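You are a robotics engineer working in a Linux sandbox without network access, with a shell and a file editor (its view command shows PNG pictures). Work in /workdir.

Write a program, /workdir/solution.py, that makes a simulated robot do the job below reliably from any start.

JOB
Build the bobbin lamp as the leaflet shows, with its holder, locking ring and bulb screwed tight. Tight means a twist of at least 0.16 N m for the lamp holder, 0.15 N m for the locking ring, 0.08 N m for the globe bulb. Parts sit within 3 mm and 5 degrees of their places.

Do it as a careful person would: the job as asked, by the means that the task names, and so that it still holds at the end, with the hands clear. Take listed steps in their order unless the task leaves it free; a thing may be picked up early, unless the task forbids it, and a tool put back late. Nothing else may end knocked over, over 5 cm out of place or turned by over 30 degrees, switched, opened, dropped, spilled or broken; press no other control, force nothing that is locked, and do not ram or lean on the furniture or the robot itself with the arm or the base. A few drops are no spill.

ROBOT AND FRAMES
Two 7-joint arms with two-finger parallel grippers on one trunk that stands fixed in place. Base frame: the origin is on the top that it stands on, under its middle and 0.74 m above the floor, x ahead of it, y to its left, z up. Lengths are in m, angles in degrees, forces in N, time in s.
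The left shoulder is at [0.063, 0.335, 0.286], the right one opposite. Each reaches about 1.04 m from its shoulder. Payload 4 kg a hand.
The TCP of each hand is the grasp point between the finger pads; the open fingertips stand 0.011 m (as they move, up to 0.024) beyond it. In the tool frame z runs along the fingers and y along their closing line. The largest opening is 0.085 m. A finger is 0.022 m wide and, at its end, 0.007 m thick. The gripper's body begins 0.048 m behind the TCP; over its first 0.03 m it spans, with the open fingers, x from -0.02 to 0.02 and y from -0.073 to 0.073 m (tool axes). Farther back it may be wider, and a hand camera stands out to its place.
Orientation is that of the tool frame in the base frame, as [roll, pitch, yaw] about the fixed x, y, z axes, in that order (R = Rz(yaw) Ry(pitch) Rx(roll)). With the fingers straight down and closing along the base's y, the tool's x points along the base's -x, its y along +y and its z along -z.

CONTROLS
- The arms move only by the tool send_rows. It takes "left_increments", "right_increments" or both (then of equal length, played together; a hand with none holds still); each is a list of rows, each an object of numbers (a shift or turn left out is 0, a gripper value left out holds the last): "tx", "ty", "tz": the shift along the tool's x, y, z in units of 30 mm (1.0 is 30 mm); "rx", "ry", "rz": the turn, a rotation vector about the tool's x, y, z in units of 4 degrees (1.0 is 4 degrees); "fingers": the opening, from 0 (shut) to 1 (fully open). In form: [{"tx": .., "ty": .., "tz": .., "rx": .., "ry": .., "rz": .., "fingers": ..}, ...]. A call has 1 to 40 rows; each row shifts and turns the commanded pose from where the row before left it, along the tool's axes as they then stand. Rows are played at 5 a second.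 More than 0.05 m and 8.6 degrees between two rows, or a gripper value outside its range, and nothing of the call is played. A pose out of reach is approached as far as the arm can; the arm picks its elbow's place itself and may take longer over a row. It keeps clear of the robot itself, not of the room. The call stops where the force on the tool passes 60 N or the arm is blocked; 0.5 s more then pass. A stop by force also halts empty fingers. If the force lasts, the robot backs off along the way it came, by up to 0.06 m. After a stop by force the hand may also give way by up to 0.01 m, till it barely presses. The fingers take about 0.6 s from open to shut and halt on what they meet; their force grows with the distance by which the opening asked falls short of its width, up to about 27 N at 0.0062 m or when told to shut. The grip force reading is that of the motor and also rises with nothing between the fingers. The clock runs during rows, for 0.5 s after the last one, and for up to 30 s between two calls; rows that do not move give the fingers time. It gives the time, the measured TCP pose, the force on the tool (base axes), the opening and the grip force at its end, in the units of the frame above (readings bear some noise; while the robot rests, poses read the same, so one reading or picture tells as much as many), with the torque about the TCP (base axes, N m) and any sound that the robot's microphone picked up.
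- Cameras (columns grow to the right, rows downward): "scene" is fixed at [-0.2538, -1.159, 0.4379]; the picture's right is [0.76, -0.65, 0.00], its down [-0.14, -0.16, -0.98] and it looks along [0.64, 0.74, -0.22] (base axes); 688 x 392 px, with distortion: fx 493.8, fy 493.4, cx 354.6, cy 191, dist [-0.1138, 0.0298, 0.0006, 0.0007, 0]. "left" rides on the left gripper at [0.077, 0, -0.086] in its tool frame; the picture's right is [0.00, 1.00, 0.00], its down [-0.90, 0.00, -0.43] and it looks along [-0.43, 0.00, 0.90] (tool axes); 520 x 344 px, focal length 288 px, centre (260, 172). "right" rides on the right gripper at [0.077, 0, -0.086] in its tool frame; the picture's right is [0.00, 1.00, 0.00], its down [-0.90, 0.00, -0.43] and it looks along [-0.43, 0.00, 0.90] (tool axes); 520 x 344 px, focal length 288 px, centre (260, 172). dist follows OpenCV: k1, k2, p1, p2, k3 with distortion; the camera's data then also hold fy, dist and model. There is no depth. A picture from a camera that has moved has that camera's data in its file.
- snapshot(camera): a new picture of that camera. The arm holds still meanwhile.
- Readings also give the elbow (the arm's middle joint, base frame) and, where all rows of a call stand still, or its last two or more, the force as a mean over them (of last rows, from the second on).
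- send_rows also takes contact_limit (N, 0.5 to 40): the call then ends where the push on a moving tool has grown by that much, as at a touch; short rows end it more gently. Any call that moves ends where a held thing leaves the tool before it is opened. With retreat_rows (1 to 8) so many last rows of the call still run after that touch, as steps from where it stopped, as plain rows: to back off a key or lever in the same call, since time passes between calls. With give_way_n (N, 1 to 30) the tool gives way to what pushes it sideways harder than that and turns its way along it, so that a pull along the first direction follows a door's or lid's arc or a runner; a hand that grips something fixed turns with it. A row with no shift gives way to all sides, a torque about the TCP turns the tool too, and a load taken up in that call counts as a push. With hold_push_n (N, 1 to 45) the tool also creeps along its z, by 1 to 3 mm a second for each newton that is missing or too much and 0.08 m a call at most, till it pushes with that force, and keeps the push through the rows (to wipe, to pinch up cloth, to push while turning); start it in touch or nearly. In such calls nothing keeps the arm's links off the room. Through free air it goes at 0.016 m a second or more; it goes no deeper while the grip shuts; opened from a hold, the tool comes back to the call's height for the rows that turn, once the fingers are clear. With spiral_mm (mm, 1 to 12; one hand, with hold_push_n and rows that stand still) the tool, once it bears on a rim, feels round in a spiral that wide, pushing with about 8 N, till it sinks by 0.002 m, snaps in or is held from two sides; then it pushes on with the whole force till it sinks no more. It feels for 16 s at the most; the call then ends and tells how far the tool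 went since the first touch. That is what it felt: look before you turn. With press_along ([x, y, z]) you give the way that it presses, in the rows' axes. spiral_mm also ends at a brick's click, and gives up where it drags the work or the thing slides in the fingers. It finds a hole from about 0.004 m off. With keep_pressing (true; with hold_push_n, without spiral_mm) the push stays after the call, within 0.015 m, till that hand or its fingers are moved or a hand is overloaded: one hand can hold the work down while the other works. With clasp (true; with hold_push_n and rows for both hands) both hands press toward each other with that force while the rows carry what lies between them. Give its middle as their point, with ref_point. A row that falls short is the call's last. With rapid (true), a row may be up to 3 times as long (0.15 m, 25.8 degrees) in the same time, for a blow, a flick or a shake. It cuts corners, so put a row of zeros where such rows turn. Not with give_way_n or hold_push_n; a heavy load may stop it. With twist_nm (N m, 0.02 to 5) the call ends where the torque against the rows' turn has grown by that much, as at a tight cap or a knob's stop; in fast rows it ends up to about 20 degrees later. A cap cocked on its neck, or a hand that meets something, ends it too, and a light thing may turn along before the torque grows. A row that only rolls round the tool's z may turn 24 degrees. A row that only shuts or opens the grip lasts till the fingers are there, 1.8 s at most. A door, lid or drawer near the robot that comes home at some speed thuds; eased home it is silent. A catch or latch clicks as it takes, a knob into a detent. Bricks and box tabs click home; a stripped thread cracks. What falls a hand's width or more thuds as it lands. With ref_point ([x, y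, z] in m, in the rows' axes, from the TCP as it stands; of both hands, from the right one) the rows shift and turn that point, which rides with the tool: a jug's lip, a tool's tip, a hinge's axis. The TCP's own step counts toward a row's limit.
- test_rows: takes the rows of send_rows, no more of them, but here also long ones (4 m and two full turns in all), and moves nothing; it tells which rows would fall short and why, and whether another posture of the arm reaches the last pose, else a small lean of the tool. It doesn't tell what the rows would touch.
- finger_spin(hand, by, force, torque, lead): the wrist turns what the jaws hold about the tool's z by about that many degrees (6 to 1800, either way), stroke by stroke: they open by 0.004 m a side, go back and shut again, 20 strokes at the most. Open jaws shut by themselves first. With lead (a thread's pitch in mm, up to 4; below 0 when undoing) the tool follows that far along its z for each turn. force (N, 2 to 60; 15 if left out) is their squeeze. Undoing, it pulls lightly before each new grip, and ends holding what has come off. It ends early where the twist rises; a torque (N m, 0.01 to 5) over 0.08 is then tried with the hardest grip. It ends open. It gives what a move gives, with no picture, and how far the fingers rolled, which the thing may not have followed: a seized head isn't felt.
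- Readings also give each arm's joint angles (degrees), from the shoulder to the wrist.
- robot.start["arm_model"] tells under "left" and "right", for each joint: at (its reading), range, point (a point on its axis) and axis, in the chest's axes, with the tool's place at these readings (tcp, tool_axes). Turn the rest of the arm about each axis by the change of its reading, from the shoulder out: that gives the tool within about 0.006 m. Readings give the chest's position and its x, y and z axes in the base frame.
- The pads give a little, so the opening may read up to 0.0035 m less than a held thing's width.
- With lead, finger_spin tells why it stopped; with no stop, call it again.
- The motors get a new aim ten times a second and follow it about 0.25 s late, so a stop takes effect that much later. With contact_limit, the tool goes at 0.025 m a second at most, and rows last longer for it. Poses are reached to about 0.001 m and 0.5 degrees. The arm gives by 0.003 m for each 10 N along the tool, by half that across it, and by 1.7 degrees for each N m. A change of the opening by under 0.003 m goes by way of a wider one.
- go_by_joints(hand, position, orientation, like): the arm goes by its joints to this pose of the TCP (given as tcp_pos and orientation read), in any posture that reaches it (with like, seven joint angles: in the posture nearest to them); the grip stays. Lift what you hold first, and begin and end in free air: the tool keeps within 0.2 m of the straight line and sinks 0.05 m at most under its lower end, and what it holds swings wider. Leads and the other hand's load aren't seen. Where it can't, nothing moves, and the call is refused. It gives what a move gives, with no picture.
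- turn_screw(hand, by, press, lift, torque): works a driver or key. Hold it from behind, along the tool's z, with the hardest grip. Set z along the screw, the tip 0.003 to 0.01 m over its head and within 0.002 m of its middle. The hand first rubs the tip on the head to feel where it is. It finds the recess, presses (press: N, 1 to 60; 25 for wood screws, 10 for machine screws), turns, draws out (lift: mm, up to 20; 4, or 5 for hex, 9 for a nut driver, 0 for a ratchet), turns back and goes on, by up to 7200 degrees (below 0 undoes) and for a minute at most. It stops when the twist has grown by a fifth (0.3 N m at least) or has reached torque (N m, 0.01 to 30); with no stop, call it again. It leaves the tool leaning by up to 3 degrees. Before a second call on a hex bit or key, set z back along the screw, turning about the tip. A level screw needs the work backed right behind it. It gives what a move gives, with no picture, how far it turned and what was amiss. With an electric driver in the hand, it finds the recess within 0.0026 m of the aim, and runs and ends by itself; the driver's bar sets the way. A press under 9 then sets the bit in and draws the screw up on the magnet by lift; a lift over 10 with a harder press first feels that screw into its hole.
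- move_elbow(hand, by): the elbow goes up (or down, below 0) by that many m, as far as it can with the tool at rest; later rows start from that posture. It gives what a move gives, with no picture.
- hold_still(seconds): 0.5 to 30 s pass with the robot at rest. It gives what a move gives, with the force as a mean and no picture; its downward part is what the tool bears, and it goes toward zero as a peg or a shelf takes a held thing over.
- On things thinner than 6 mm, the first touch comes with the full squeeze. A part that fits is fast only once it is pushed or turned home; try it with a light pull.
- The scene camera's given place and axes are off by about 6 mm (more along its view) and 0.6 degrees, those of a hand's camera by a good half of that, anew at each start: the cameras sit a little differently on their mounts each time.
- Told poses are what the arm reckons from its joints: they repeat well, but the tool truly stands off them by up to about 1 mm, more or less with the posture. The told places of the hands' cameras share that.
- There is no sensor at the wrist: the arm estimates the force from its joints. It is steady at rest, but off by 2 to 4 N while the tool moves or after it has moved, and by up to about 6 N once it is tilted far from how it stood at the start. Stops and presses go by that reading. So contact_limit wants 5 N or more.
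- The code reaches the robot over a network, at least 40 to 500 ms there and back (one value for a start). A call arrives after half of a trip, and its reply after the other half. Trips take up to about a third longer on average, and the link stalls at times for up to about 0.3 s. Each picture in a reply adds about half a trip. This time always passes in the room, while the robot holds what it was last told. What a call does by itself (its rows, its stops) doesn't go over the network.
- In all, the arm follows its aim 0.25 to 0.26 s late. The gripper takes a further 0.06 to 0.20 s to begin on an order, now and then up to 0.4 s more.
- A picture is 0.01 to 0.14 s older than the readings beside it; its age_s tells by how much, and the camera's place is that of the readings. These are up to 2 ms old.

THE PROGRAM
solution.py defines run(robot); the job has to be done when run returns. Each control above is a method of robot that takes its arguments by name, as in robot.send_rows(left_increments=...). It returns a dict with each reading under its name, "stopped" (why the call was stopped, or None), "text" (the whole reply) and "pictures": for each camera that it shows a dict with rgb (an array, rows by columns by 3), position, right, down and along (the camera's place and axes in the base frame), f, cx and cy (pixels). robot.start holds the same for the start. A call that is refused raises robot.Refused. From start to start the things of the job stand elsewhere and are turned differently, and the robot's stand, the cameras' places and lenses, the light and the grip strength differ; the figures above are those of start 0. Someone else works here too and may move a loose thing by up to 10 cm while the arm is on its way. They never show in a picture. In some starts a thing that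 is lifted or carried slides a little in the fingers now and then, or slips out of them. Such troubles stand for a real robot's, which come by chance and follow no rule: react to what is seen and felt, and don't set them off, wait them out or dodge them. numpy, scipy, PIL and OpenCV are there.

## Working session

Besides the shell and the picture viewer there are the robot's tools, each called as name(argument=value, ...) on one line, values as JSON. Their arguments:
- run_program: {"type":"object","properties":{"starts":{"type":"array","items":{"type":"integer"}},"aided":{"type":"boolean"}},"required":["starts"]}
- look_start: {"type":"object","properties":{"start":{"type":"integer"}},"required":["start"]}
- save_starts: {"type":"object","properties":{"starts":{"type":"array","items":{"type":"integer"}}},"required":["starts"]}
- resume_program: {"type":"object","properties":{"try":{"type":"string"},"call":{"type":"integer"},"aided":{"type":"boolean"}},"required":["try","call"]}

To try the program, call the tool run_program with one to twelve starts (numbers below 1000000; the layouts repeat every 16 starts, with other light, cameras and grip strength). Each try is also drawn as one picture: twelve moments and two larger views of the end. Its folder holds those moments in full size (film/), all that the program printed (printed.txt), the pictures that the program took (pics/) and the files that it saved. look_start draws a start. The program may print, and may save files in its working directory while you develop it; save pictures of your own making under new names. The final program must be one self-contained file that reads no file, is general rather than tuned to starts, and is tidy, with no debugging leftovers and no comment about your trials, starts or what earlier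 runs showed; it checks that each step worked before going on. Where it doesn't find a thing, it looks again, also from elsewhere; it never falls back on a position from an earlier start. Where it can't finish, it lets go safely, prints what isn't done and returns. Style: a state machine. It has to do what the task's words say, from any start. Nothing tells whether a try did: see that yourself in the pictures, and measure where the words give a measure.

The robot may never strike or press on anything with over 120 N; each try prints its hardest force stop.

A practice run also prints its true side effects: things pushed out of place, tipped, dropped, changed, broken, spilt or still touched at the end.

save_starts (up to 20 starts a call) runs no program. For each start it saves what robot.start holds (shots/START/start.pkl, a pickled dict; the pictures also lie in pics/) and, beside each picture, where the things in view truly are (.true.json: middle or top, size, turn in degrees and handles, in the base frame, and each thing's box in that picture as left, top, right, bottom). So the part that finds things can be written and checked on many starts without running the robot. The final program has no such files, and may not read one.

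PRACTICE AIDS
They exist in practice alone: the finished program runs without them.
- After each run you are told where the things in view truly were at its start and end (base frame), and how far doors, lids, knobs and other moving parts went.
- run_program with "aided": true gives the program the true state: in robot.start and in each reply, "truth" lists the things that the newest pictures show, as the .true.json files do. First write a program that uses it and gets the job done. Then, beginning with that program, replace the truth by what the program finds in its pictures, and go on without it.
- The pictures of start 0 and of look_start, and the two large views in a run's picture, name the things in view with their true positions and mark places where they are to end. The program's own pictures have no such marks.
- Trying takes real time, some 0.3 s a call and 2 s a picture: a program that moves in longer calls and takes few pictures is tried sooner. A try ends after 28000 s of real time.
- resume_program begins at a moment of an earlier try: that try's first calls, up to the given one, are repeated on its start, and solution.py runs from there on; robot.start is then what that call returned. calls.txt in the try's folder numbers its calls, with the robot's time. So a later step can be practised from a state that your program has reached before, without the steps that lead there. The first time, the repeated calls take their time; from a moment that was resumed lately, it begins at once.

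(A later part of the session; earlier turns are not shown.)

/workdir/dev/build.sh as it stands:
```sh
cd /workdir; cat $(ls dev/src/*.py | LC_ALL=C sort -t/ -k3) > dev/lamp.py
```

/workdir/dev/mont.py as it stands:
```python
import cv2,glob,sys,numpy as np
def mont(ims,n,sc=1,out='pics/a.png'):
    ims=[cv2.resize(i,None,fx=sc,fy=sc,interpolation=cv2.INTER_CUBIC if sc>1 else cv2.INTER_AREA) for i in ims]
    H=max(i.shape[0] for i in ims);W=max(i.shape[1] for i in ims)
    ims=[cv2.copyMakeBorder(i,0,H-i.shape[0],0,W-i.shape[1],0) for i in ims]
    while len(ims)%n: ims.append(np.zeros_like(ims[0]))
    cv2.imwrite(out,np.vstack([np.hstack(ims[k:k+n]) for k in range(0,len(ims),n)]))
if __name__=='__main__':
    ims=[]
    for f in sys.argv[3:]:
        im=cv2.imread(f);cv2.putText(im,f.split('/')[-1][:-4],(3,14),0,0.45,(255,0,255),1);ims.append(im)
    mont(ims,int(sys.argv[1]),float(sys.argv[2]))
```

```bash
cd /workdir; cat dev/base1.py; cat dev/proto.py; cat dev/exp_top.py; cat solution.py | head -120; ls runs; ls start0/pics
```

```text
import numpy as np, cv2, time, pickle
from scipy.spatial.transform import Rotation as Rot
np.set_printoptions(precision=4,suppress=True,linewidth=160)
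def rpy(o): return Rot.from_euler('xyz',o,degrees=True).as_matrix()
def torpy(R): return Rot.from_matrix(R).as_euler('xyz',degrees=True).tolist()
def Rz(a):
    c,s=np.cos(np.radians(a)),np.sin(np.radians(a));return np.array([[c,-s,0],[s,c,0],[0,0,1.]])
def Ry(a):
    c,s=np.cos(np.radians(a)),np.sin(np.radians(a));return np.array([[c,0,s],[0,1.,0],[-s,0,c]])
DOWN=np.diag([-1.,1,-1]);UP=np.array([0,0,1.])
def ori(head,tilt=0): return Rz(head)@Ry(-tilt)@DOWN   # tilt>0: fingers point along the heading, camera goes low
CAMP=np.array([0.077,0,-0.087]); 
_al=np.array([-0.43,0,0.903]);_al/=np.linalg.norm(_al)
CAMR=np.column_stack([[0,1,0],np.cross(_al,[0,1,0]),_al])
SH=np.array([0.06,-0.33,0.2858]);L1,L2,L3=0.4207,0.3143,0.3095
def wrap(a): return (a+180)%360-180
def ik(p,R,q3=0):
    w=np.array(p)-L3*R[:,2]-SH
    c=(w@w-L1*L1-L2*L2)/(2*L1*L2)
    if abs(c)>1: return []
    q4=np.degrees(np.arccos(c))
    v=Rz(-q3)@(np.array([0,0,L1])+Ry(q4)@np.array([0,0,L2]))
    r=np.hypot(v[0],v[2])
    if abs(w[2])>r: return []
    q2=np.degrees(np.arccos(w[2]/r)-np.arctan2(v[0],v[2]))
    u=Ry(q2)@v
    q1=wrap(np.degrees(np.arctan2(w[1],w[0])-np.arctan2(u[1],u[0])))
    M=(Rz(q1)@Ry(q2)@Rz(-q3)@Ry(q4)).T@R@Rz(180)
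    b=np.degrees(np.arccos(np.clip(M[2,2],-1,1)));a=np.degrees(np.arctan2(M[1,2],M[0,2]));g=np.degrees(np.arctan2(M[2,1],-M[2,0]))
    return [np.array([q1,q2,q3,q4,wrap(-a),b,wrap(-g)]),np.array([q1,q2,q3,q4,wrap(180-a),-b,wrap(180-g)])]
def posture(p,R):
    best=None
    for q3 in (0,20,-20,40,-40,60):
        for q in ik(p,R,q3):
            if not(12<q[3]<142 and abs(q[5])<113 and abs(q[6])<168 and abs(q[4])<168): continue
            cost=abs(q3)+0.5*abs(q[4])+max(0,20-abs(q[5]))*3
            if best is None or cost<best[0]: best=(cost,q)
    return None if best is None else best[1]
def lookpose(tgt,head,elev,d):
    R=ori(head,90-elev-25.46)
    eye=np.array(tgt)-d*(R@_al)
    return eye-R@CAMP,R
class A:
    def __init__(s,robot,h):
        s.r=robot;s.h=h;s.upd(robot.start)
    def upd(s,o):
        s.o=o;s.p=np.array(o[s.h+'_tcp_pos']);s.R=rpy(o[s.h+'_orientation']);return o
    def say(s,tag):
        o=s.o;h=s.h
        ex=[l for l in o['text'].split('\n') if not l.startswith(('left_','right_','chest','clock','stops so','right joints allow','left joints allow'))]
        print(tag,'t',o['clock'],s.p,o[h+'_orientation'],'F',o[h+'_contact_force'],'M',o[h+'_moment'],'w',o[h+'_gripper_width'],o[h+'_grasp_force'],'q',np.round(o[h+'_joint angles']).astype(int).tolist(),ex)
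    def rows(s,p,R,step=0.04,ang=8):
        p=np.array(p,float);rv=Rot.from_matrix(s.R.T@R).as_rotvec()
        n=max(1,int(np.ceil(max(np.linalg.norm(p-s.p)/step,np.degrees(np.linalg.norm(rv))/ang))))
        out=[];Rc=s.R
        for i in range(n):
            t=Rc.T@(p-s.p)/n/0.03;r=np.degrees(rv)/n/4
            out.append(dict(tx=t[0],ty=t[1],tz=t[2],rx=r[0],ry=r[1],rz=r[2]));Rc=Rc@Rot.from_rotvec(rv/n).as_matrix()
        return [{k:float(v) for k,v in r.items()} for r in out]
    def send(s,rows,**k): return s.upd(s.r.send_rows(**{s.h+'_increments':rows},**k))
    def go(s,p,R=None,f=None,step=0.04,ang=8,**k):
        R=s.R if R is None else R
        rows=s.rows(p,R,step,ang)
        if f is not None: rows[0]['fingers']=f
        for i in range(0,len(rows),40):
            o=s.send(rows[i:i+40],**k)
            if o['stopped'] or 'out of reach' in o['text']: s.say('STOP');return o
        return o
    def grip(s,w): return s.send([dict(fingers=float(np.clip(w/0.085,0,1)))])
    def joints(s,p,R,like=None):
        if like is None: like=posture(p,R)
        try: return s.upd(s.r.go_by_joints(hand=s.h,position=[float(x) for x in p],orientation=torpy(R),like=[float(x) for x in like]))
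        except s.r.Refused as e:
            print('REFUSED',e,p,np.round(like),s.o['right_joint angles']);return s.go(p,R)
    def snap(s,cam='right'):
        o=s.r.snapshot(camera=cam);s.truth=o.get('truth');return o
    def tell(s,name):
        print('  TRUTH',[(t['centre'],t['tilt'],t['yaw']) for t in s.truth if name in t['name']])
ROD=np.array([0.58,-0.151,0.194]);H=-110
def where(R,name,w,c):
    ts=[t for t in R.truth if name in t['name'] and abs(t['size'][0]-w)<0.0015]
    return np.array(min(ts,key=lambda t:np.linalg.norm(np.array(t['centre'][:2])-c[:2]))['centre'])
def pick(R,name,c,w,dz=0,tilt=0,head=None,reach=0.014,gw=None,top=0.26):
    c=np.array(c,float)
    if head is None: head=np.degrees(np.arctan2(c[1]+0.33,c[0]-0.06))+180
    Q=ori(head,tilt)
    R.joints([c[0],c[1],0.22]-reach*Q[:,2],Q);R.snap();c=where(R,name,w,c)
    for k in range(6):
        p=c+[0,0,dz]-reach*Q[:,2]
        R.go(p+[0,0,0.06],Q,f=min(1,((gw or w)+0.02)/0.085));R.snap()
        n=where(R,name,w,c);ok=np.linalg.norm(n[:2]-c[:2])<0.002;c=n
        if ok:break
        print('moved',c)
    R.go(p,Q,step=0.02)
    R.grip(0);R.say('grip')
    R.go([p[0],p[1],top],Q)
    return tilt,reach
def thread(R,g,half,zend,low=-0.043):
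    Q=ori(H if g[0]<20 else -55,g[0]);off=-g[1]*Q[:,2]
    R.joints(ROD+off+[0,0,0.06],Q);R.snap()
    R.go(ROD+off+[0,0,half+0.005],Q,step=0.02)
    z=max(ROD[2]+low,zend+0.002+off[2])
    R.go([R.p[0],R.p[1],z],Q,step=0.005,contact_limit=6);R.say('down')
    R.grip(R.o['right_gripper_width']+0.012);R.say('open')
    R.go([R.p[0],R.p[1],0.26],Q);R.say('up')
import numpy as np, cv2, time, pickle
from scipy.spatial.transform import Rotation as Rot
np.set_printoptions(precision=4,suppress=True,linewidth=160)
def rpy(o): return Rot.from_euler('xyz',o,degrees=True).as_matrix()
def torpy(R): return Rot.from_matrix(R).as_euler('xyz',degrees=True).tolist()
def Rz(a):
    c,s=np.cos(np.radians(a)),np.sin(np.radians(a));return np.array([[c,-s,0],[s,c,0],[0,0,1.]])
def Ry(a):
    c,s=np.cos(np.radians(a)),np.sin(np.radians(a));return np.array([[c,0,s],[0,1.,0],[-s,0,c]])
DOWN=np.diag([-1.,1,-1]);UP=np.array([0,0,1.])
def ori(head,tilt=0): return Rz(head)@Ry(-tilt)@DOWN   # tilt>0: fingers point along the heading, camera goes low
CAMP=np.array([0.077,0,-0.087]); 
_al=np.array([-0.43,0,0.903]);_al/=np.linalg.norm(_al)
CAMR=np.column_stack([[0,1,0],np.cross(_al,[0,1,0]),_al])
SH=np.array([0.06,-0.33,0.2858]);L1,L2,L3=0.4207,0.3143,0.3095
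def wrap(a): return (a+180)%360-180
def ik(p,R,q3=0):
    w=np.array(p)-L3*R[:,2]-SH
    c=(w@w-L1*L1-L2*L2)/(2*L1*L2)
    if abs(c)>1: return []
    q4=np.degrees(np.arccos(c))
    v=Rz(-q3)@(np.array([0,0,L1])+Ry(q4)@np.array([0,0,L2]))
    r=np.hypot(v[0],v[2])
    if abs(w[2])>r: return []
    q2=np.degrees(np.arccos(w[2]/r)-np.arctan2(v[0],v[2]))
    u=Ry(q2)@v
    q1=wrap(np.degrees(np.arctan2(w[1],w[0])-np.arctan2(u[1],u[0])))
    M=(Rz(q1)@Ry(q2)@Rz(-q3)@Ry(q4)).T@R@Rz(180)
    b=np.degrees(np.arccos(np.clip(M[2,2],-1,1)));a=np.degrees(np.arctan2(M[1,2],M[0,2]));g=np.degrees(np.arctan2(M[2,1],-M[2,0]))
    return [np.array([q1,q2,q3,q4,wrap(-a),b,wrap(-g)]),np.array([q1,q2,q3,q4,wrap(180-a),-b,wrap(180-g)])]
def posture(p,R):
    best=None
    for q3 in (0,20,-20,40,-40,60):
        for q in ik(p,R,q3):
            if not(12<q[3]<142 and abs(q[5])<113 and abs(q[6])<168 and abs(q[4])<168): continue
            cost=abs(q3)+0.5*abs(q[4])+max(0,20-abs(q[5]))*3
            if best is None or cost<best[0]: best=(cost,q)
    return None if best is None else best[1]
def lookpose(tgt,head,elev,d):
    R=ori(head,90-elev-25.46)
    eye=np.array(tgt)-d*(R@_al)
    return eye-R@CAMP,R
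class A:
    def __init__(s,robot,h):
        s.r=robot;s.h=h;s.upd(robot.start)
    def upd(s,o):
        s.o=o;s.p=np.array(o[s.h+'_tcp_pos']);s.R=rpy(o[s.h+'_orientation']);return o
    def say(s,tag):
        o=s.o;h=s.h
        ex=[l for l in o['text'].split('\n') if not l.startswith(('left_','right_','chest','clock','stops so','right joints allow','left joints allow'))]
        print(tag,'t',o['clock'],s.p,o[h+'_orientation'],'F',o[h+'_contact_force'],'M',o[h+'_moment'],'w',o[h+'_gripper_width'],o[h+'_grasp_force'],'q',np.round(o[h+'_joint angles']).astype(int).tolist(),ex)
    def rows(s,p,R,step=0.04,ang=8):
        p=np.array(p,float);rv=Rot.from_matrix(s.R.T@R).as_rotvec()
        n=max(1,int(np.ceil(max(np.linalg.norm(p-s.p)/step,np.degrees(np.linalg.norm(rv))/ang))))
        out=[];Rc=s.R
        for i in range(n):
            t=Rc.T@(p-s.p)/n/0.03;r=np.degrees(rv)/n/4
            out.append(dict(tx=t[0],ty=t[1],tz=t[2],rx=r[0],ry=r[1],rz=r[2]));Rc=Rc@Rot.from_rotvec(rv/n).as_matrix()
        return [{k:float(v) for k,v in r.items()} for r in out]
    def send(s,rows,**k): return s.upd(s.r.send_rows(**{s.h+'_increments':rows},**k))
    def go(s,p,R=None,f=None,step=0.04,ang=8,**k):
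        R=s.R if R is None else R
        rows=s.rows(p,R,step,ang)
        if f is not None: rows[0]['fingers']=f
        for i in range(0,len(rows),40):
            o=s.send(rows[i:i+40],**k)
            if o['stopped'] or 'out of reach' in o['text']: s.say('STOP');return o
        return o
    def grip(s,w): return s.send([dict(fingers=float(np.clip(w/0.085,0,1)))])
    def joints(s,p,R,like=None):
        if like is None: like=posture(p,R)
        try: return s.upd(s.r.go_by_joints(hand=s.h,position=[float(x) for x in p],orientation=torpy(R),like=[float(x) for x in like]))
        except s.r.Refused as e:
            print('REFUSED',e,p,np.round(like),s.o['right_joint angles']);return s.go(p,R)
    def snap(s,cam='right'):
        o=s.r.snapshot(camera=cam);s.truth=o.get('truth');return o
    def tell(s,name):
        print('  TRUTH',[(t['centre'],t['tilt'],t['yaw']) for t in s.truth if name in t['name']])
ROD=np.array([0.58,-0.151,0.194]);H=-110
def where(R,name,w,c):
    ts=[t for t in R.truth if name in t['name'] and abs(t['size'][0]-w)<0.0015]
    return np.array(min(ts,key=lambda t:np.linalg.norm(np.array(t['centre'][:2])-c[:2]))['centre'])
def pick(R,name,c,w,dz=0,tilt=0,head=None,reach=0.014,gw=None,top=0.26):
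    c=np.array(c,float)
    if head is None: head=np.degrees(np.arctan2(c[1]+0.33,c[0]-0.06))+180
    Q=ori(head,tilt)
    R.joints([c[0],c[1],0.22]-reach*Q[:,2],Q);R.snap();c=where(R,name,w,c)
    for k in range(6):
        p=c+[0,0,dz]-reach*Q[:,2]
        R.go(p+[0,0,0.06],Q,f=min(1,((gw or w)+0.02)/0.085));R.snap()
        n=where(R,name,w,c);ok=np.linalg.norm(n[:2]-c[:2])<0.002;c=n
        if ok:break
        print('moved',c)
    R.go(p,Q,step=0.02)
    R.grip(0);R.say('grip')
    R.go([p[0],p[1],top],Q)
    return tilt,reach
def thread(R,g,half,zend,low=-0.043):
    Q=ori(H if g[0]<20 else -55,g[0]);off=-g[1]*Q[:,2]
    R.joints(ROD+off+[0,0,0.06],Q);R.snap()
    R.go(ROD+off+[0,0,half+0.005],Q,step=0.02)
    z=max(ROD[2]+low,zend+0.002+off[2])
    R.go([R.p[0],R.p[1],z],Q,step=0.005,contact_limit=6);R.say('down')
    R.grip(R.o['right_gripper_width']+0.012);R.say('open')
    R.go([R.p[0],R.p[1],0.26],Q);R.say('up')
def run(robot):
    R=A(robot,'right')
    R.go([R.p[0],R.p[1],0.32])
    c=np.array([0.911,-0.081,0.112]);r=0.0835
    best=None
    for phi in range(0,360,10):
        for sg in(90,-90):
            for t in range(0,-55,-5):
                Q=ori(phi+sg,t);p=c+r*Rz(phi)[:,0]+[0,0,-0.012]-0.008*Q[:,2]
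                q=posture(p,Q);q2=posture(p+[0,0,0.06],Q)
                if q is not None and q2 is not None and abs(q[2])<1:
                    if best is None or -t<best[0]: best=(-t,phi,sg,p,Q,q)
                    break
    t,phi,sg,p,Q,q=best;print(best)
    p2=p+[-0.08,0,0.16]
    R.joints(p2,Q);R.go(p+[0,0,0.06],Q,f=0.4);R.snap();R.tell('shade')
    R.go(p,Q,step=0.005,contact_limit=8);R.say('at');R.grip(0);R.say('grip');R.snap();R.tell('shade')
    R.go(p+[0,0,0.04],Q,step=0.01);R.say('lift');R.snap();R.tell('shade')
    R.go([p[0]-0.15,p[1],0.39],Q,step=0.02);R.say('high');R.snap();R.tell('shade')
    tr=np.array([t for t in R.truth if 'shade' in t['name']][0]['centre'])
    R.go(R.p+[0.58-tr[0],-0.151-tr[1],0],step=0.02);R.snap();R.tell('shade');0
    tr=np.array([t for t in R.truth if 'shade' in t['name']][0]['centre'])
    R.go(R.p+[0.58-tr[0],-0.151-tr[1],0.243+0.05+0.008-tr[2]],step=0.01);R.say('over');R.snap();R.tell('shade')
    R.go(R.p+[0,0,-0.045],step=0.002,contact_limit=5);R.say('down');R.snap();R.tell('shade')
    R.grip(0.03);R.say('open');R.go(R.p+[0,0,0.06],step=0.02);R.snap();R.tell('shade');0

    R.go([R.p[0],R.p[1],0.36]);R.go([0.5,-0.33,0.36])
    pick(R,'ring',[0.634,-0.295],0.042,0,0,180,0.019,None,0.35)
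    Q=ori(H)
    R.joints(ROD+[0,0,0.15],Q);R.snap();R.tell('ring')
    R.go([ROD[0],ROD[1],0.243+0.006+0.019+0.004],Q,step=0.02);R.say('near');R.snap();R.tell('ring')
    R.go([R.p[0],R.p[1],0.235],Q,step=0.002,contact_limit=5);R.say('down');R.snap();R.tell('ring')
    for k in range(4):
        o=R.upd(robot.finger_spin(hand='right',by=720,force=20,torque=0.2,lead=2.0));R.say('spin');R.snap();R.tell('ring');R.tell('shade');R.tell('holder')
        if 'twist' in o['text']: break
    R.go([R.p[0],R.p[1],0.37]);R.snap()
    R.joints([0.72,-0.10,0.33],ori(200,-25));R.go([0.72,-0.05,0.2])
    pick(R,'bulb',[0.739,-0.045],0.045,0.0145,-10,None,0.012,None,0.16)
    R.snap();R.tell('bulb')
    R.go([0.72,-0.05,0.2],ori(203,-25));R.go([0.69,-0.07,0.39]);R.snap();R.tell('bulb')
    Q=ori(H,-10);off=-0.012*Q[:,2]
    R.go(np.array([ROD[0],ROD[1],0.37])+off,Q);R.snap();R.tell('bulb')
    R.go(np.array([ROD[0],ROD[1],0.243+0.0525+0.004])+off,Q,step=0.02);R.say('near');R.snap();R.tell('bulb')
    R.go([R.p[0],R.p[1],0.27],Q,step=0.002,contact_limit=5);R.say('down');R.snap();R.tell('bulb')
    R.grip(0.065);R.snap();R.tell('bulb');Q=ori(H)
    R.go([ROD[0],ROD[1],R.p[2]],Q);R.snap();R.tell('bulb')
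    for k in range(4):
        o=R.upd(robot.finger_spin(hand='right',by=720,force=15,torque=0.11,lead=2.0));R.say('spin');R.snap();R.tell('bulb');R.tell('ring');R.tell('holder')
        if 'twist' in o['text']: break
    R.go([R.p[0],R.p[1],0.39]);R.snap();R.snap('scene')
import numpy as np, cv2, time, pickle
from scipy.spatial.transform import Rotation as Rot
np.set_printoptions(precision=4,suppress=True,linewidth=160)
def rpy(o): return Rot.from_euler('xyz',o,degrees=True).as_matrix()
def torpy(R): return Rot.from_matrix(R).as_euler('xyz',degrees=True).tolist()
def Rz(a):
    c,s=np.cos(np.radians(a)),np.sin(np.radians(a));return np.array([[c,-s,0],[s,c,0],[0,0,1.]])
def Ry(a):
    c,s=np.cos(np.radians(a)),np.sin(np.radians(a));return np.array([[c,0,s],[0,1.,0],[-s,0,c]])
DOWN=np.diag([-1.,1,-1]);UP=np.array([0,0,1.])
def ori(head,tilt=0): return Rz(head)@Ry(-tilt)@DOWN   # tilt>0: fingers point along the heading, camera goes low
CAMP=np.array([0.077,0,-0.087]); 
_al=np.array([-0.43,0,0.903]);_al/=np.linalg.norm(_al)
CAMR=np.column_stack([[0,1,0],np.cross(_al,[0,1,0]),_al])
SH=np.array([0.06,-0.33,0.2858]);L1,L2,L3=0.4207,0.3143,0.3095
def wrap(a): return (a+180)%360-180
def ik(p,R,q3=0):
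    w=np.array(p)-L3*R[:,2]-SH
    c=(w@w-L1*L1-L2*L2)/(2*L1*L2)
    if abs(c)>1: return []
    q4=np.degrees(np.arccos(c))
    v=Rz(-q3)@(np.array([0,0,L1])+Ry(q4)@np.array([0,0,L2]))
    r=np.hypot(v[0],v[2])
    if abs(w[2])>r: return []
    q2=np.degrees(np.arccos(w[2]/r)-np.arctan2(v[0],v[2]))
    u=Ry(q2)@v
    q1=wrap(np.degrees(np.arctan2(w[1],w[0])-np.arctan2(u[1],u[0])))
    M=(Rz(q1)@Ry(q2)@Rz(-q3)@Ry(q4)).T@R@Rz(180)
    b=np.degrees(np.arccos(np.clip(M[2,2],-1,1)));a=np.degrees(np.arctan2(M[1,2],M[0,2]));g=np.degrees(np.arctan2(M[2,1],-M[2,0]))
    return [np.array([q1,q2,q3,q4,wrap(-a),b,wrap(-g)]),np.array([q1,q2,q3,q4,wrap(180-a),-b,wrap(180-g)])]
def posture(p,R):
    best=None
    for q3 in (0,20,-20,40,-40,60):
        for q in ik(p,R,q3):
            if not(12<q[3]<142 and abs(q[5])<113 and abs(q[6])<168 and abs(q[4])<168): continue
            cost=abs(q3)+0.5*abs(q[4])+max(0,20-abs(q[5]))*3
            if best is None or cost<best[0]: best=(cost,q)
    return None if best is None else best[1]
def lookpose(tgt,head,elev,d):
    R=ori(head,90-elev-25.46)
    eye=np.array(tgt)-d*(R@_al)
    return eye-R@CAMP,R
class A:
    def __init__(s,robot,h):
        s.r=robot;s.h=h;s.upd(robot.start)
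    def upd(s,o):
        s.o=o;s.p=np.array(o[s.h+'_tcp_pos']);s.R=rpy(o[s.h+'_orientation']);return o
    def say(s,tag):
        o=s.o;h=s.h
        ex=[l for l in o['text'].split('\n') if not l.startswith(('left_','right_','chest','clock','stops so','right joints allow','left joints allow'))]
        print(tag,'t',o['clock'],s.p,o[h+'_orientation'],'F',o[h+'_contact_force'],'M',o[h+'_moment'],'w',o[h+'_gripper_width'],o[h+'_grasp_force'],'q',np.round(o[h+'_joint angles']).astype(int).tolist(),ex)
    def rows(s,p,R,step=0.04,ang=8):
        p=np.array(p,float);rv=Rot.from_matrix(s.R.T@R).as_rotvec()
        n=max(1,int(np.ceil(max(np.linalg.norm(p-s.p)/step,np.degrees(np.linalg.norm(rv))/ang))))
        out=[];Rc=s.R
        for i in range(n):
            t=Rc.T@(p-s.p)/n/0.03;r=np.degrees(rv)/n/4
            out.append(dict(tx=t[0],ty=t[1],tz=t[2],rx=r[0],ry=r[1],rz=r[2]));Rc=Rc@Rot.from_rotvec(rv/n).as_matrix()
        return [{k:float(v) for k,v in r.items()} for r in out]
    def send(s,rows,**k): return s.upd(s.r.send_rows(**{s.h+'_increments':rows},**k))
    def go(s,p,R=None,f=None,step=0.04,ang=8,**k):
        R=s.R if R is None else R
        rows=s.rows(p,R,step,ang)
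        if f is not None: rows[0]['fingers']=f
        for i in range(0,len(rows),40):
            o=s.send(rows[i:i+40],**k)
            if o['stopped'] or 'out of reach' in o['text']: s.say('STOP');return o
        return o
    def grip(s,w): return s.send([dict(fingers=float(np.clip(w/0.085,0,1)))])
    def joints(s,p,R,like=None):
        if like is None: like=posture(p,R)
        try: return s.upd(s.r.go_by_joints(hand=s.h,position=[float(x) for x in p],orientation=torpy(R),like=[float(x) for x in like]))
        except s.r.Refused as e:
            print('REFUSED',e,p,np.round(like),s.o['right_joint angles']);return s.go(p,R)
    def snap(s,cam='right'):
        o=s.r.snapshot(camera=cam);s.truth=o.get('truth');return o
    def tell(s,name):
        print('  TRUTH',[(t['centre'],t['tilt'],t['yaw']) for t in s.truth if name in t['name']])
def run(robot):
    L=A(robot,'left');R=A(robot,'right')
    L.go([0.37,0.25,0.45],ori(30))
    def rep(tag,p,Q):
        s=tag.ljust(8)
        for k in range(3):
            o=R.o if k==0 else robot.snapshot(camera='right') if k==1 else robot.hold_still(seconds=1.0)
            if k==1 and tag=='j0':print(list(o))
            if 'right_tcp_pos' in o:
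                s+=' | %.1f %s %s'%(o['clock'],np.round((np.array(o['right_tcp_pos'])-p)*1e3,1),np.round(np.degrees(Rot.from_matrix(rpy(o['right_orientation'])@Q.T).as_rotvec()),1))
            if k==1:
                c=o['pictures']['right'];s+=' cam %s'%np.round((c['position']-p-Q@CAMP)*1e3,1)
        print(s)
    R.go([R.p[0],R.p[1],0.34])
    p=np.array([0.58,-0.151,0.30]);Q=ori(200)
    R.joints(p,Q);rep('j0',p,Q)
    def mv(d,tag,Q2=None,**k):
        nonlocal p,Q
        R.p=p;R.R=Q;p=p+d;Q=Q if Q2 is None else Q2;R.go(p,Q,**k);rep(tag,p,Q)
    mv([0,0,-0.05],'down');mv([0.001,0,0],'x+1');mv([0.001,0,0],'x+1');mv([-0.001,0,0],'x-1');mv([0,0.001,0],'y+1');mv([0,-0.0005,0],'y-.5');mv([0,0,0],'zero')
    mv([0,0,-0.02],'down',step=0.005,contact_limit=6);mv([0,0,0.06],'up');mv([-0.2,-0.1,0],'far');mv([0,0,-0.2],'low');mv([0,0,0.2],'up');mv([0.2,0.1,0],'back',ori(260,20));mv([0,0,-0.03],'down',step=0.01)
    p=np.array([0.58,-0.151,0.30]);Q=ori(200);R.joints(p,Q);rep('j1',p,Q)
    print(robot.start['arm_model']['right'])
002_start1
003_start0
004_start0
005_start5
006_start5
007_start5
008_start5
009_start5
010_start5
011_start5
012_start5
013_start5
014_start5
015_start5
016_start5
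017_start16
017_start17
017_start18
017_start19
017_start22
017_start23
017_start25
017_start29
018_start17
018_start22
018_start25
018_start34
019_start17
000_left.json
000_left.png
000_right.json
000_right.png
000_scene.json
000_scene.png
```

View /workdir/start0/pics/000_scene.png

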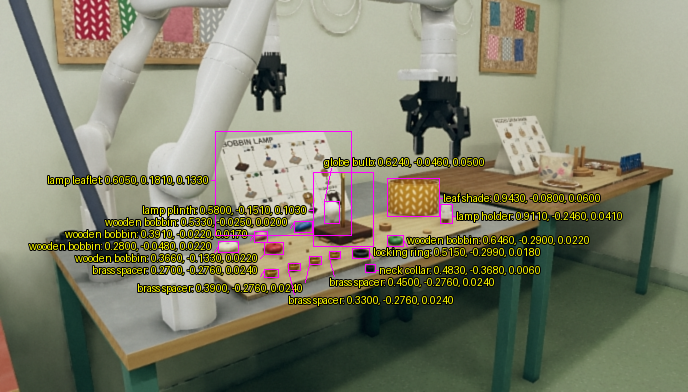

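```bash
cd /workdir; sh dev/build.sh; python dev/t4.py 16; python - <<'E'
import json,glob
for s in range(16):
    f=glob.glob(f'/workdir/shots/{s}/pics/*scene.true.json')[0]
    T=json.load(open(f))
    T=T if isinstance(T,list) else T.get('things',T)
    out=[]
    for t in T:
        n=t['name']
        if any(k in n for k in('shade','holder','bulb','ring','collar')): out.append('%s(%.2f,%.2f,%.3f|%d)'%(n.split()[-1][:4],*t['centre'],t['tilt']))
    print(s,' '.join(sorted(out)))
E
```

```text
017_start16 leaflet [0.387 0.083 0.814 0.095] []
  blue   1:0.81(-1,-1,-0|38/35) 3:0.89(-1,-1,1|36/35) 
  cream  0:0.67(-2,1,-1|2/0) 1:0.40(-3,-1,2|16/0) BAD 2:0.16@0.92,-0.25 3:0.15@0.92,-0.25
  red    0:0.75(-1,-1,-1|3/0) 1:0.79(-1,-1,1|4/0) 
  green  1:0.74(0,-2,-3|3/0) 2:0.76(-2,-2,-3|3/0) 3:0.70(0,-2,-3|1/0) 
  pink   0:0.75(-0,-0,2|55/53) 1:0.77(-1,-0,2|54/53) 
  spacer [0.86, 0.84, 0.88, 0.89] BAD 2:0.21@0.90,-0.02 2:0.15@0.96,0.02 3:0.23@0.58,-0.11
  collar 1:0.88(-0,-1,1|10/0) 3:0.76(-1,-2,0|4/0) BAD 0:0.23@0.33,-0.03 0:0.13@0.25,-0.03 1:0.12@0.66,0.07 1:0.14@0.64,-0.28 1:0.17@0.71,-0.19 3:0.19@0.56,-0.21 3:0.63@0.49,-0.03 3:0.30@0.67,-0.03
  ring   1:0.60(-1,-1,2|7/0) 3:0.53(-0,-0,4|14/0) BAD 0:0.15@0.43,-0.04 1:0.27@0.33,-0.03 1:0.17@0.47,-0.36 2:0.19@1.00,-0.08 2:0.23@0.82,-0.03 2:0.32@0.93,-0.02 3:0.35@0.87,-0.02 3:0.20@0.49,-0.35 3:0.20@0.56,-0.21
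  holder 2:0.56(1,-2,-1|2/0) 3:0.51(2,-1,-1|4/0) BAD 0:0.36@0.28,-0.06 1:0.24@0.62,-0.04 1:0.31@0.29,-0.05 2:0.34@0.62,-0.04 2:0.34@0.94,-0.08 3:0.26@0.62,-0.03
  bulb   1:0.78(1,-1,2|7/0) 3:0.77(0,0,1|4/0) BAD 0:0.51@0.29,-0.05 1:0.24@0.27,-0.05 2:0.57@0.63,-0.03 2:0.33@0.91,-0.26 2:0.18@0.93,-0.09 3:0.26@0.93,-0.25
  shade  2:0.34(1,1,-1|6/5) 
 time 4.2
0 bulb(0.62,-0.05,0.050|0) coll(0.48,-0.37,0.006|0) hold(0.91,-0.25,0.041|0) ring(0.52,-0.30,0.018|0) shad(0.94,-0.08,0.060|5)
1 bulb(0.55,-0.25,0.050|0) coll(0.26,-0.36,0.006|0) hold(0.73,-0.34,0.029|0) ring(0.70,-0.08,0.018|0) shad(0.87,-0.07,0.061|0)
2 bulb(0.76,-0.36,0.038|0) coll(0.25,-0.20,0.018|0) hold(0.65,-0.05,0.041|0) ring(0.60,-0.34,0.016|31) shad(0.97,-0.14,0.061|0)
3 bulb(0.58,-0.04,0.050|0) coll(0.26,-0.33,0.018|0) hold(0.69,-0.34,0.029|0) ring(0.75,-0.09,0.018|0) shad(0.94,-0.20,0.061|0)
4 bulb(0.62,-0.35,0.038|0) coll(0.65,-0.06,0.018|0) hold(0.60,-0.28,0.041|0) ring(0.93,-0.25,0.018|0) shad(0.97,-0.10,0.059|6)
5 bulb(0.74,-0.04,0.050|0) coll(0.28,-0.37,0.006|0) hold(0.41,-0.14,0.041|0) ring(0.63,-0.29,0.018|0) shad(0.91,-0.08,0.061|0)
6 bulb(0.53,-0.32,0.050|0) coll(0.25,-0.23,0.018|0) hold(0.60,-0.36,0.029|0) ring(0.68,-0.03,0.016|33) shad(0.90,-0.24,0.061|0)
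7 bulb(0.62,-0.02,0.038|0) coll(0.31,-0.04,0.018|0) hold(0.41,-0.13,0.041|0) ring(0.51,-0.26,0.018|0) shad(0.94,-0.20,0.061|0)
8 bulb(0.63,-0.35,0.038|0) coll(0.34,-0.06,0.018|0) hold(0.52,-0.27,0.041|0) ring(0.86,-0.30,0.018|0) shad(0.97,-0.14,0.061|0)
9 bulb(0.74,-0.04,0.050|0) coll(0.60,-0.37,0.006|0) hold(0.70,-0.32,0.041|0) ring(0.79,-0.15,0.018|0) shad(0.97,-0.11,0.061|8)
10 bulb(0.79,-0.15,0.050|0) coll(0.46,-0.32,0.018|0) hold(0.48,-0.11,0.041|0) ring(0.73,-0.27,0.018|0) shad(0.93,-0.12,0.061|0)
11 bulb(0.68,-0.17,0.050|0) coll(0.34,-0.03,0.018|0) hold(0.88,-0.26,0.041|0) ring(0.76,-0.36,0.006|0) shad(0.89,-0.07,0.061|0)
12 bulb(0.54,-0.05,0.050|0) coll(0.21,-0.10,0.018|0) hold(0.58,-0.33,0.041|0) ring(0.82,-0.26,0.018|0) shad(0.92,-0.06,0.060|7)
13 bulb(0.54,-0.27,0.050|0) coll(0.64,-0.32,0.018|0) hold(0.52,0.04,0.019|102) ring(0.69,-0.15,0.018|0) shad(0.90,-0.27,0.061|0)
14 bulb(0.47,-0.17,0.050|0) coll(0.38,-0.04,0.018|0) hold(0.75,-0.08,0.041|0) ring(0.54,-0.30,0.018|0) shad(0.96,-0.17,0.061|0)
15 bulb(0.53,-0.29,0.050|0) coll(0.56,-0.05,0.018|0) hold(0.87,-0.32,0.041|0) ring(0.62,-0.26,0.018|0) shad(0.96,-0.07,0.058|6)
```

View /workdir/pics/a.png

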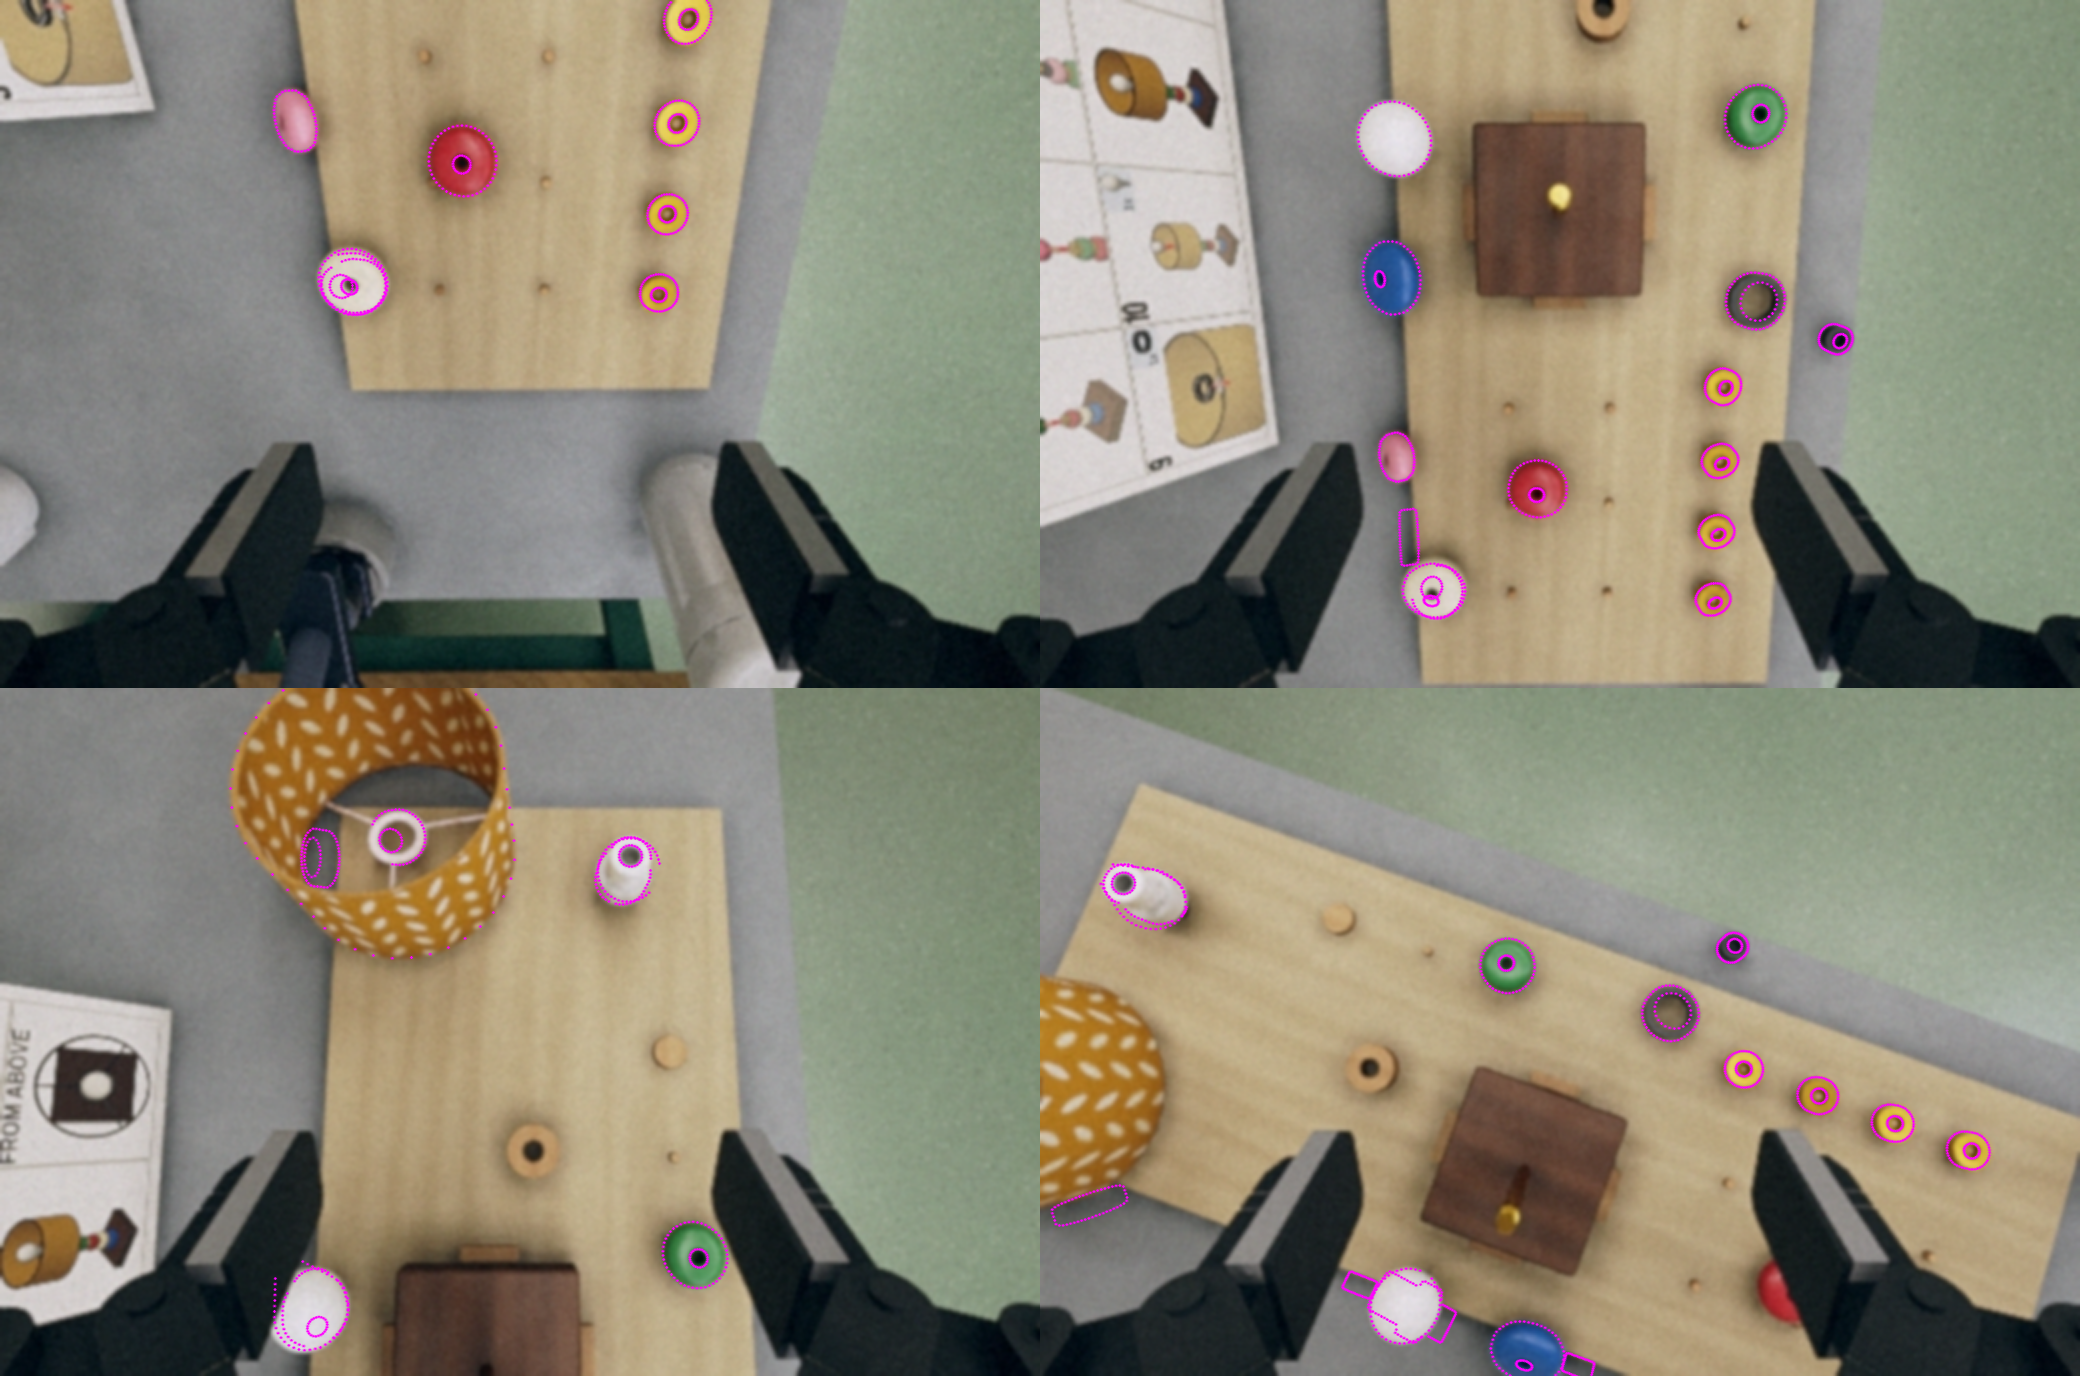

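```bash
cd /workdir; ls runs/013_start5/pics | grep png | tail -22 | tr '\n' ' '; python dev/mont.py 3 1 $(ls runs/013_start5/pics/*right.png | tail -16 | head -9)
```

```text
199_right.png 203_right.png 207_right.png 211_right.png 213_right.png 215_right.png 217_right.png 218_scene.png 220_right.png 222_right.png 225_right.png 226_scene.png 
```

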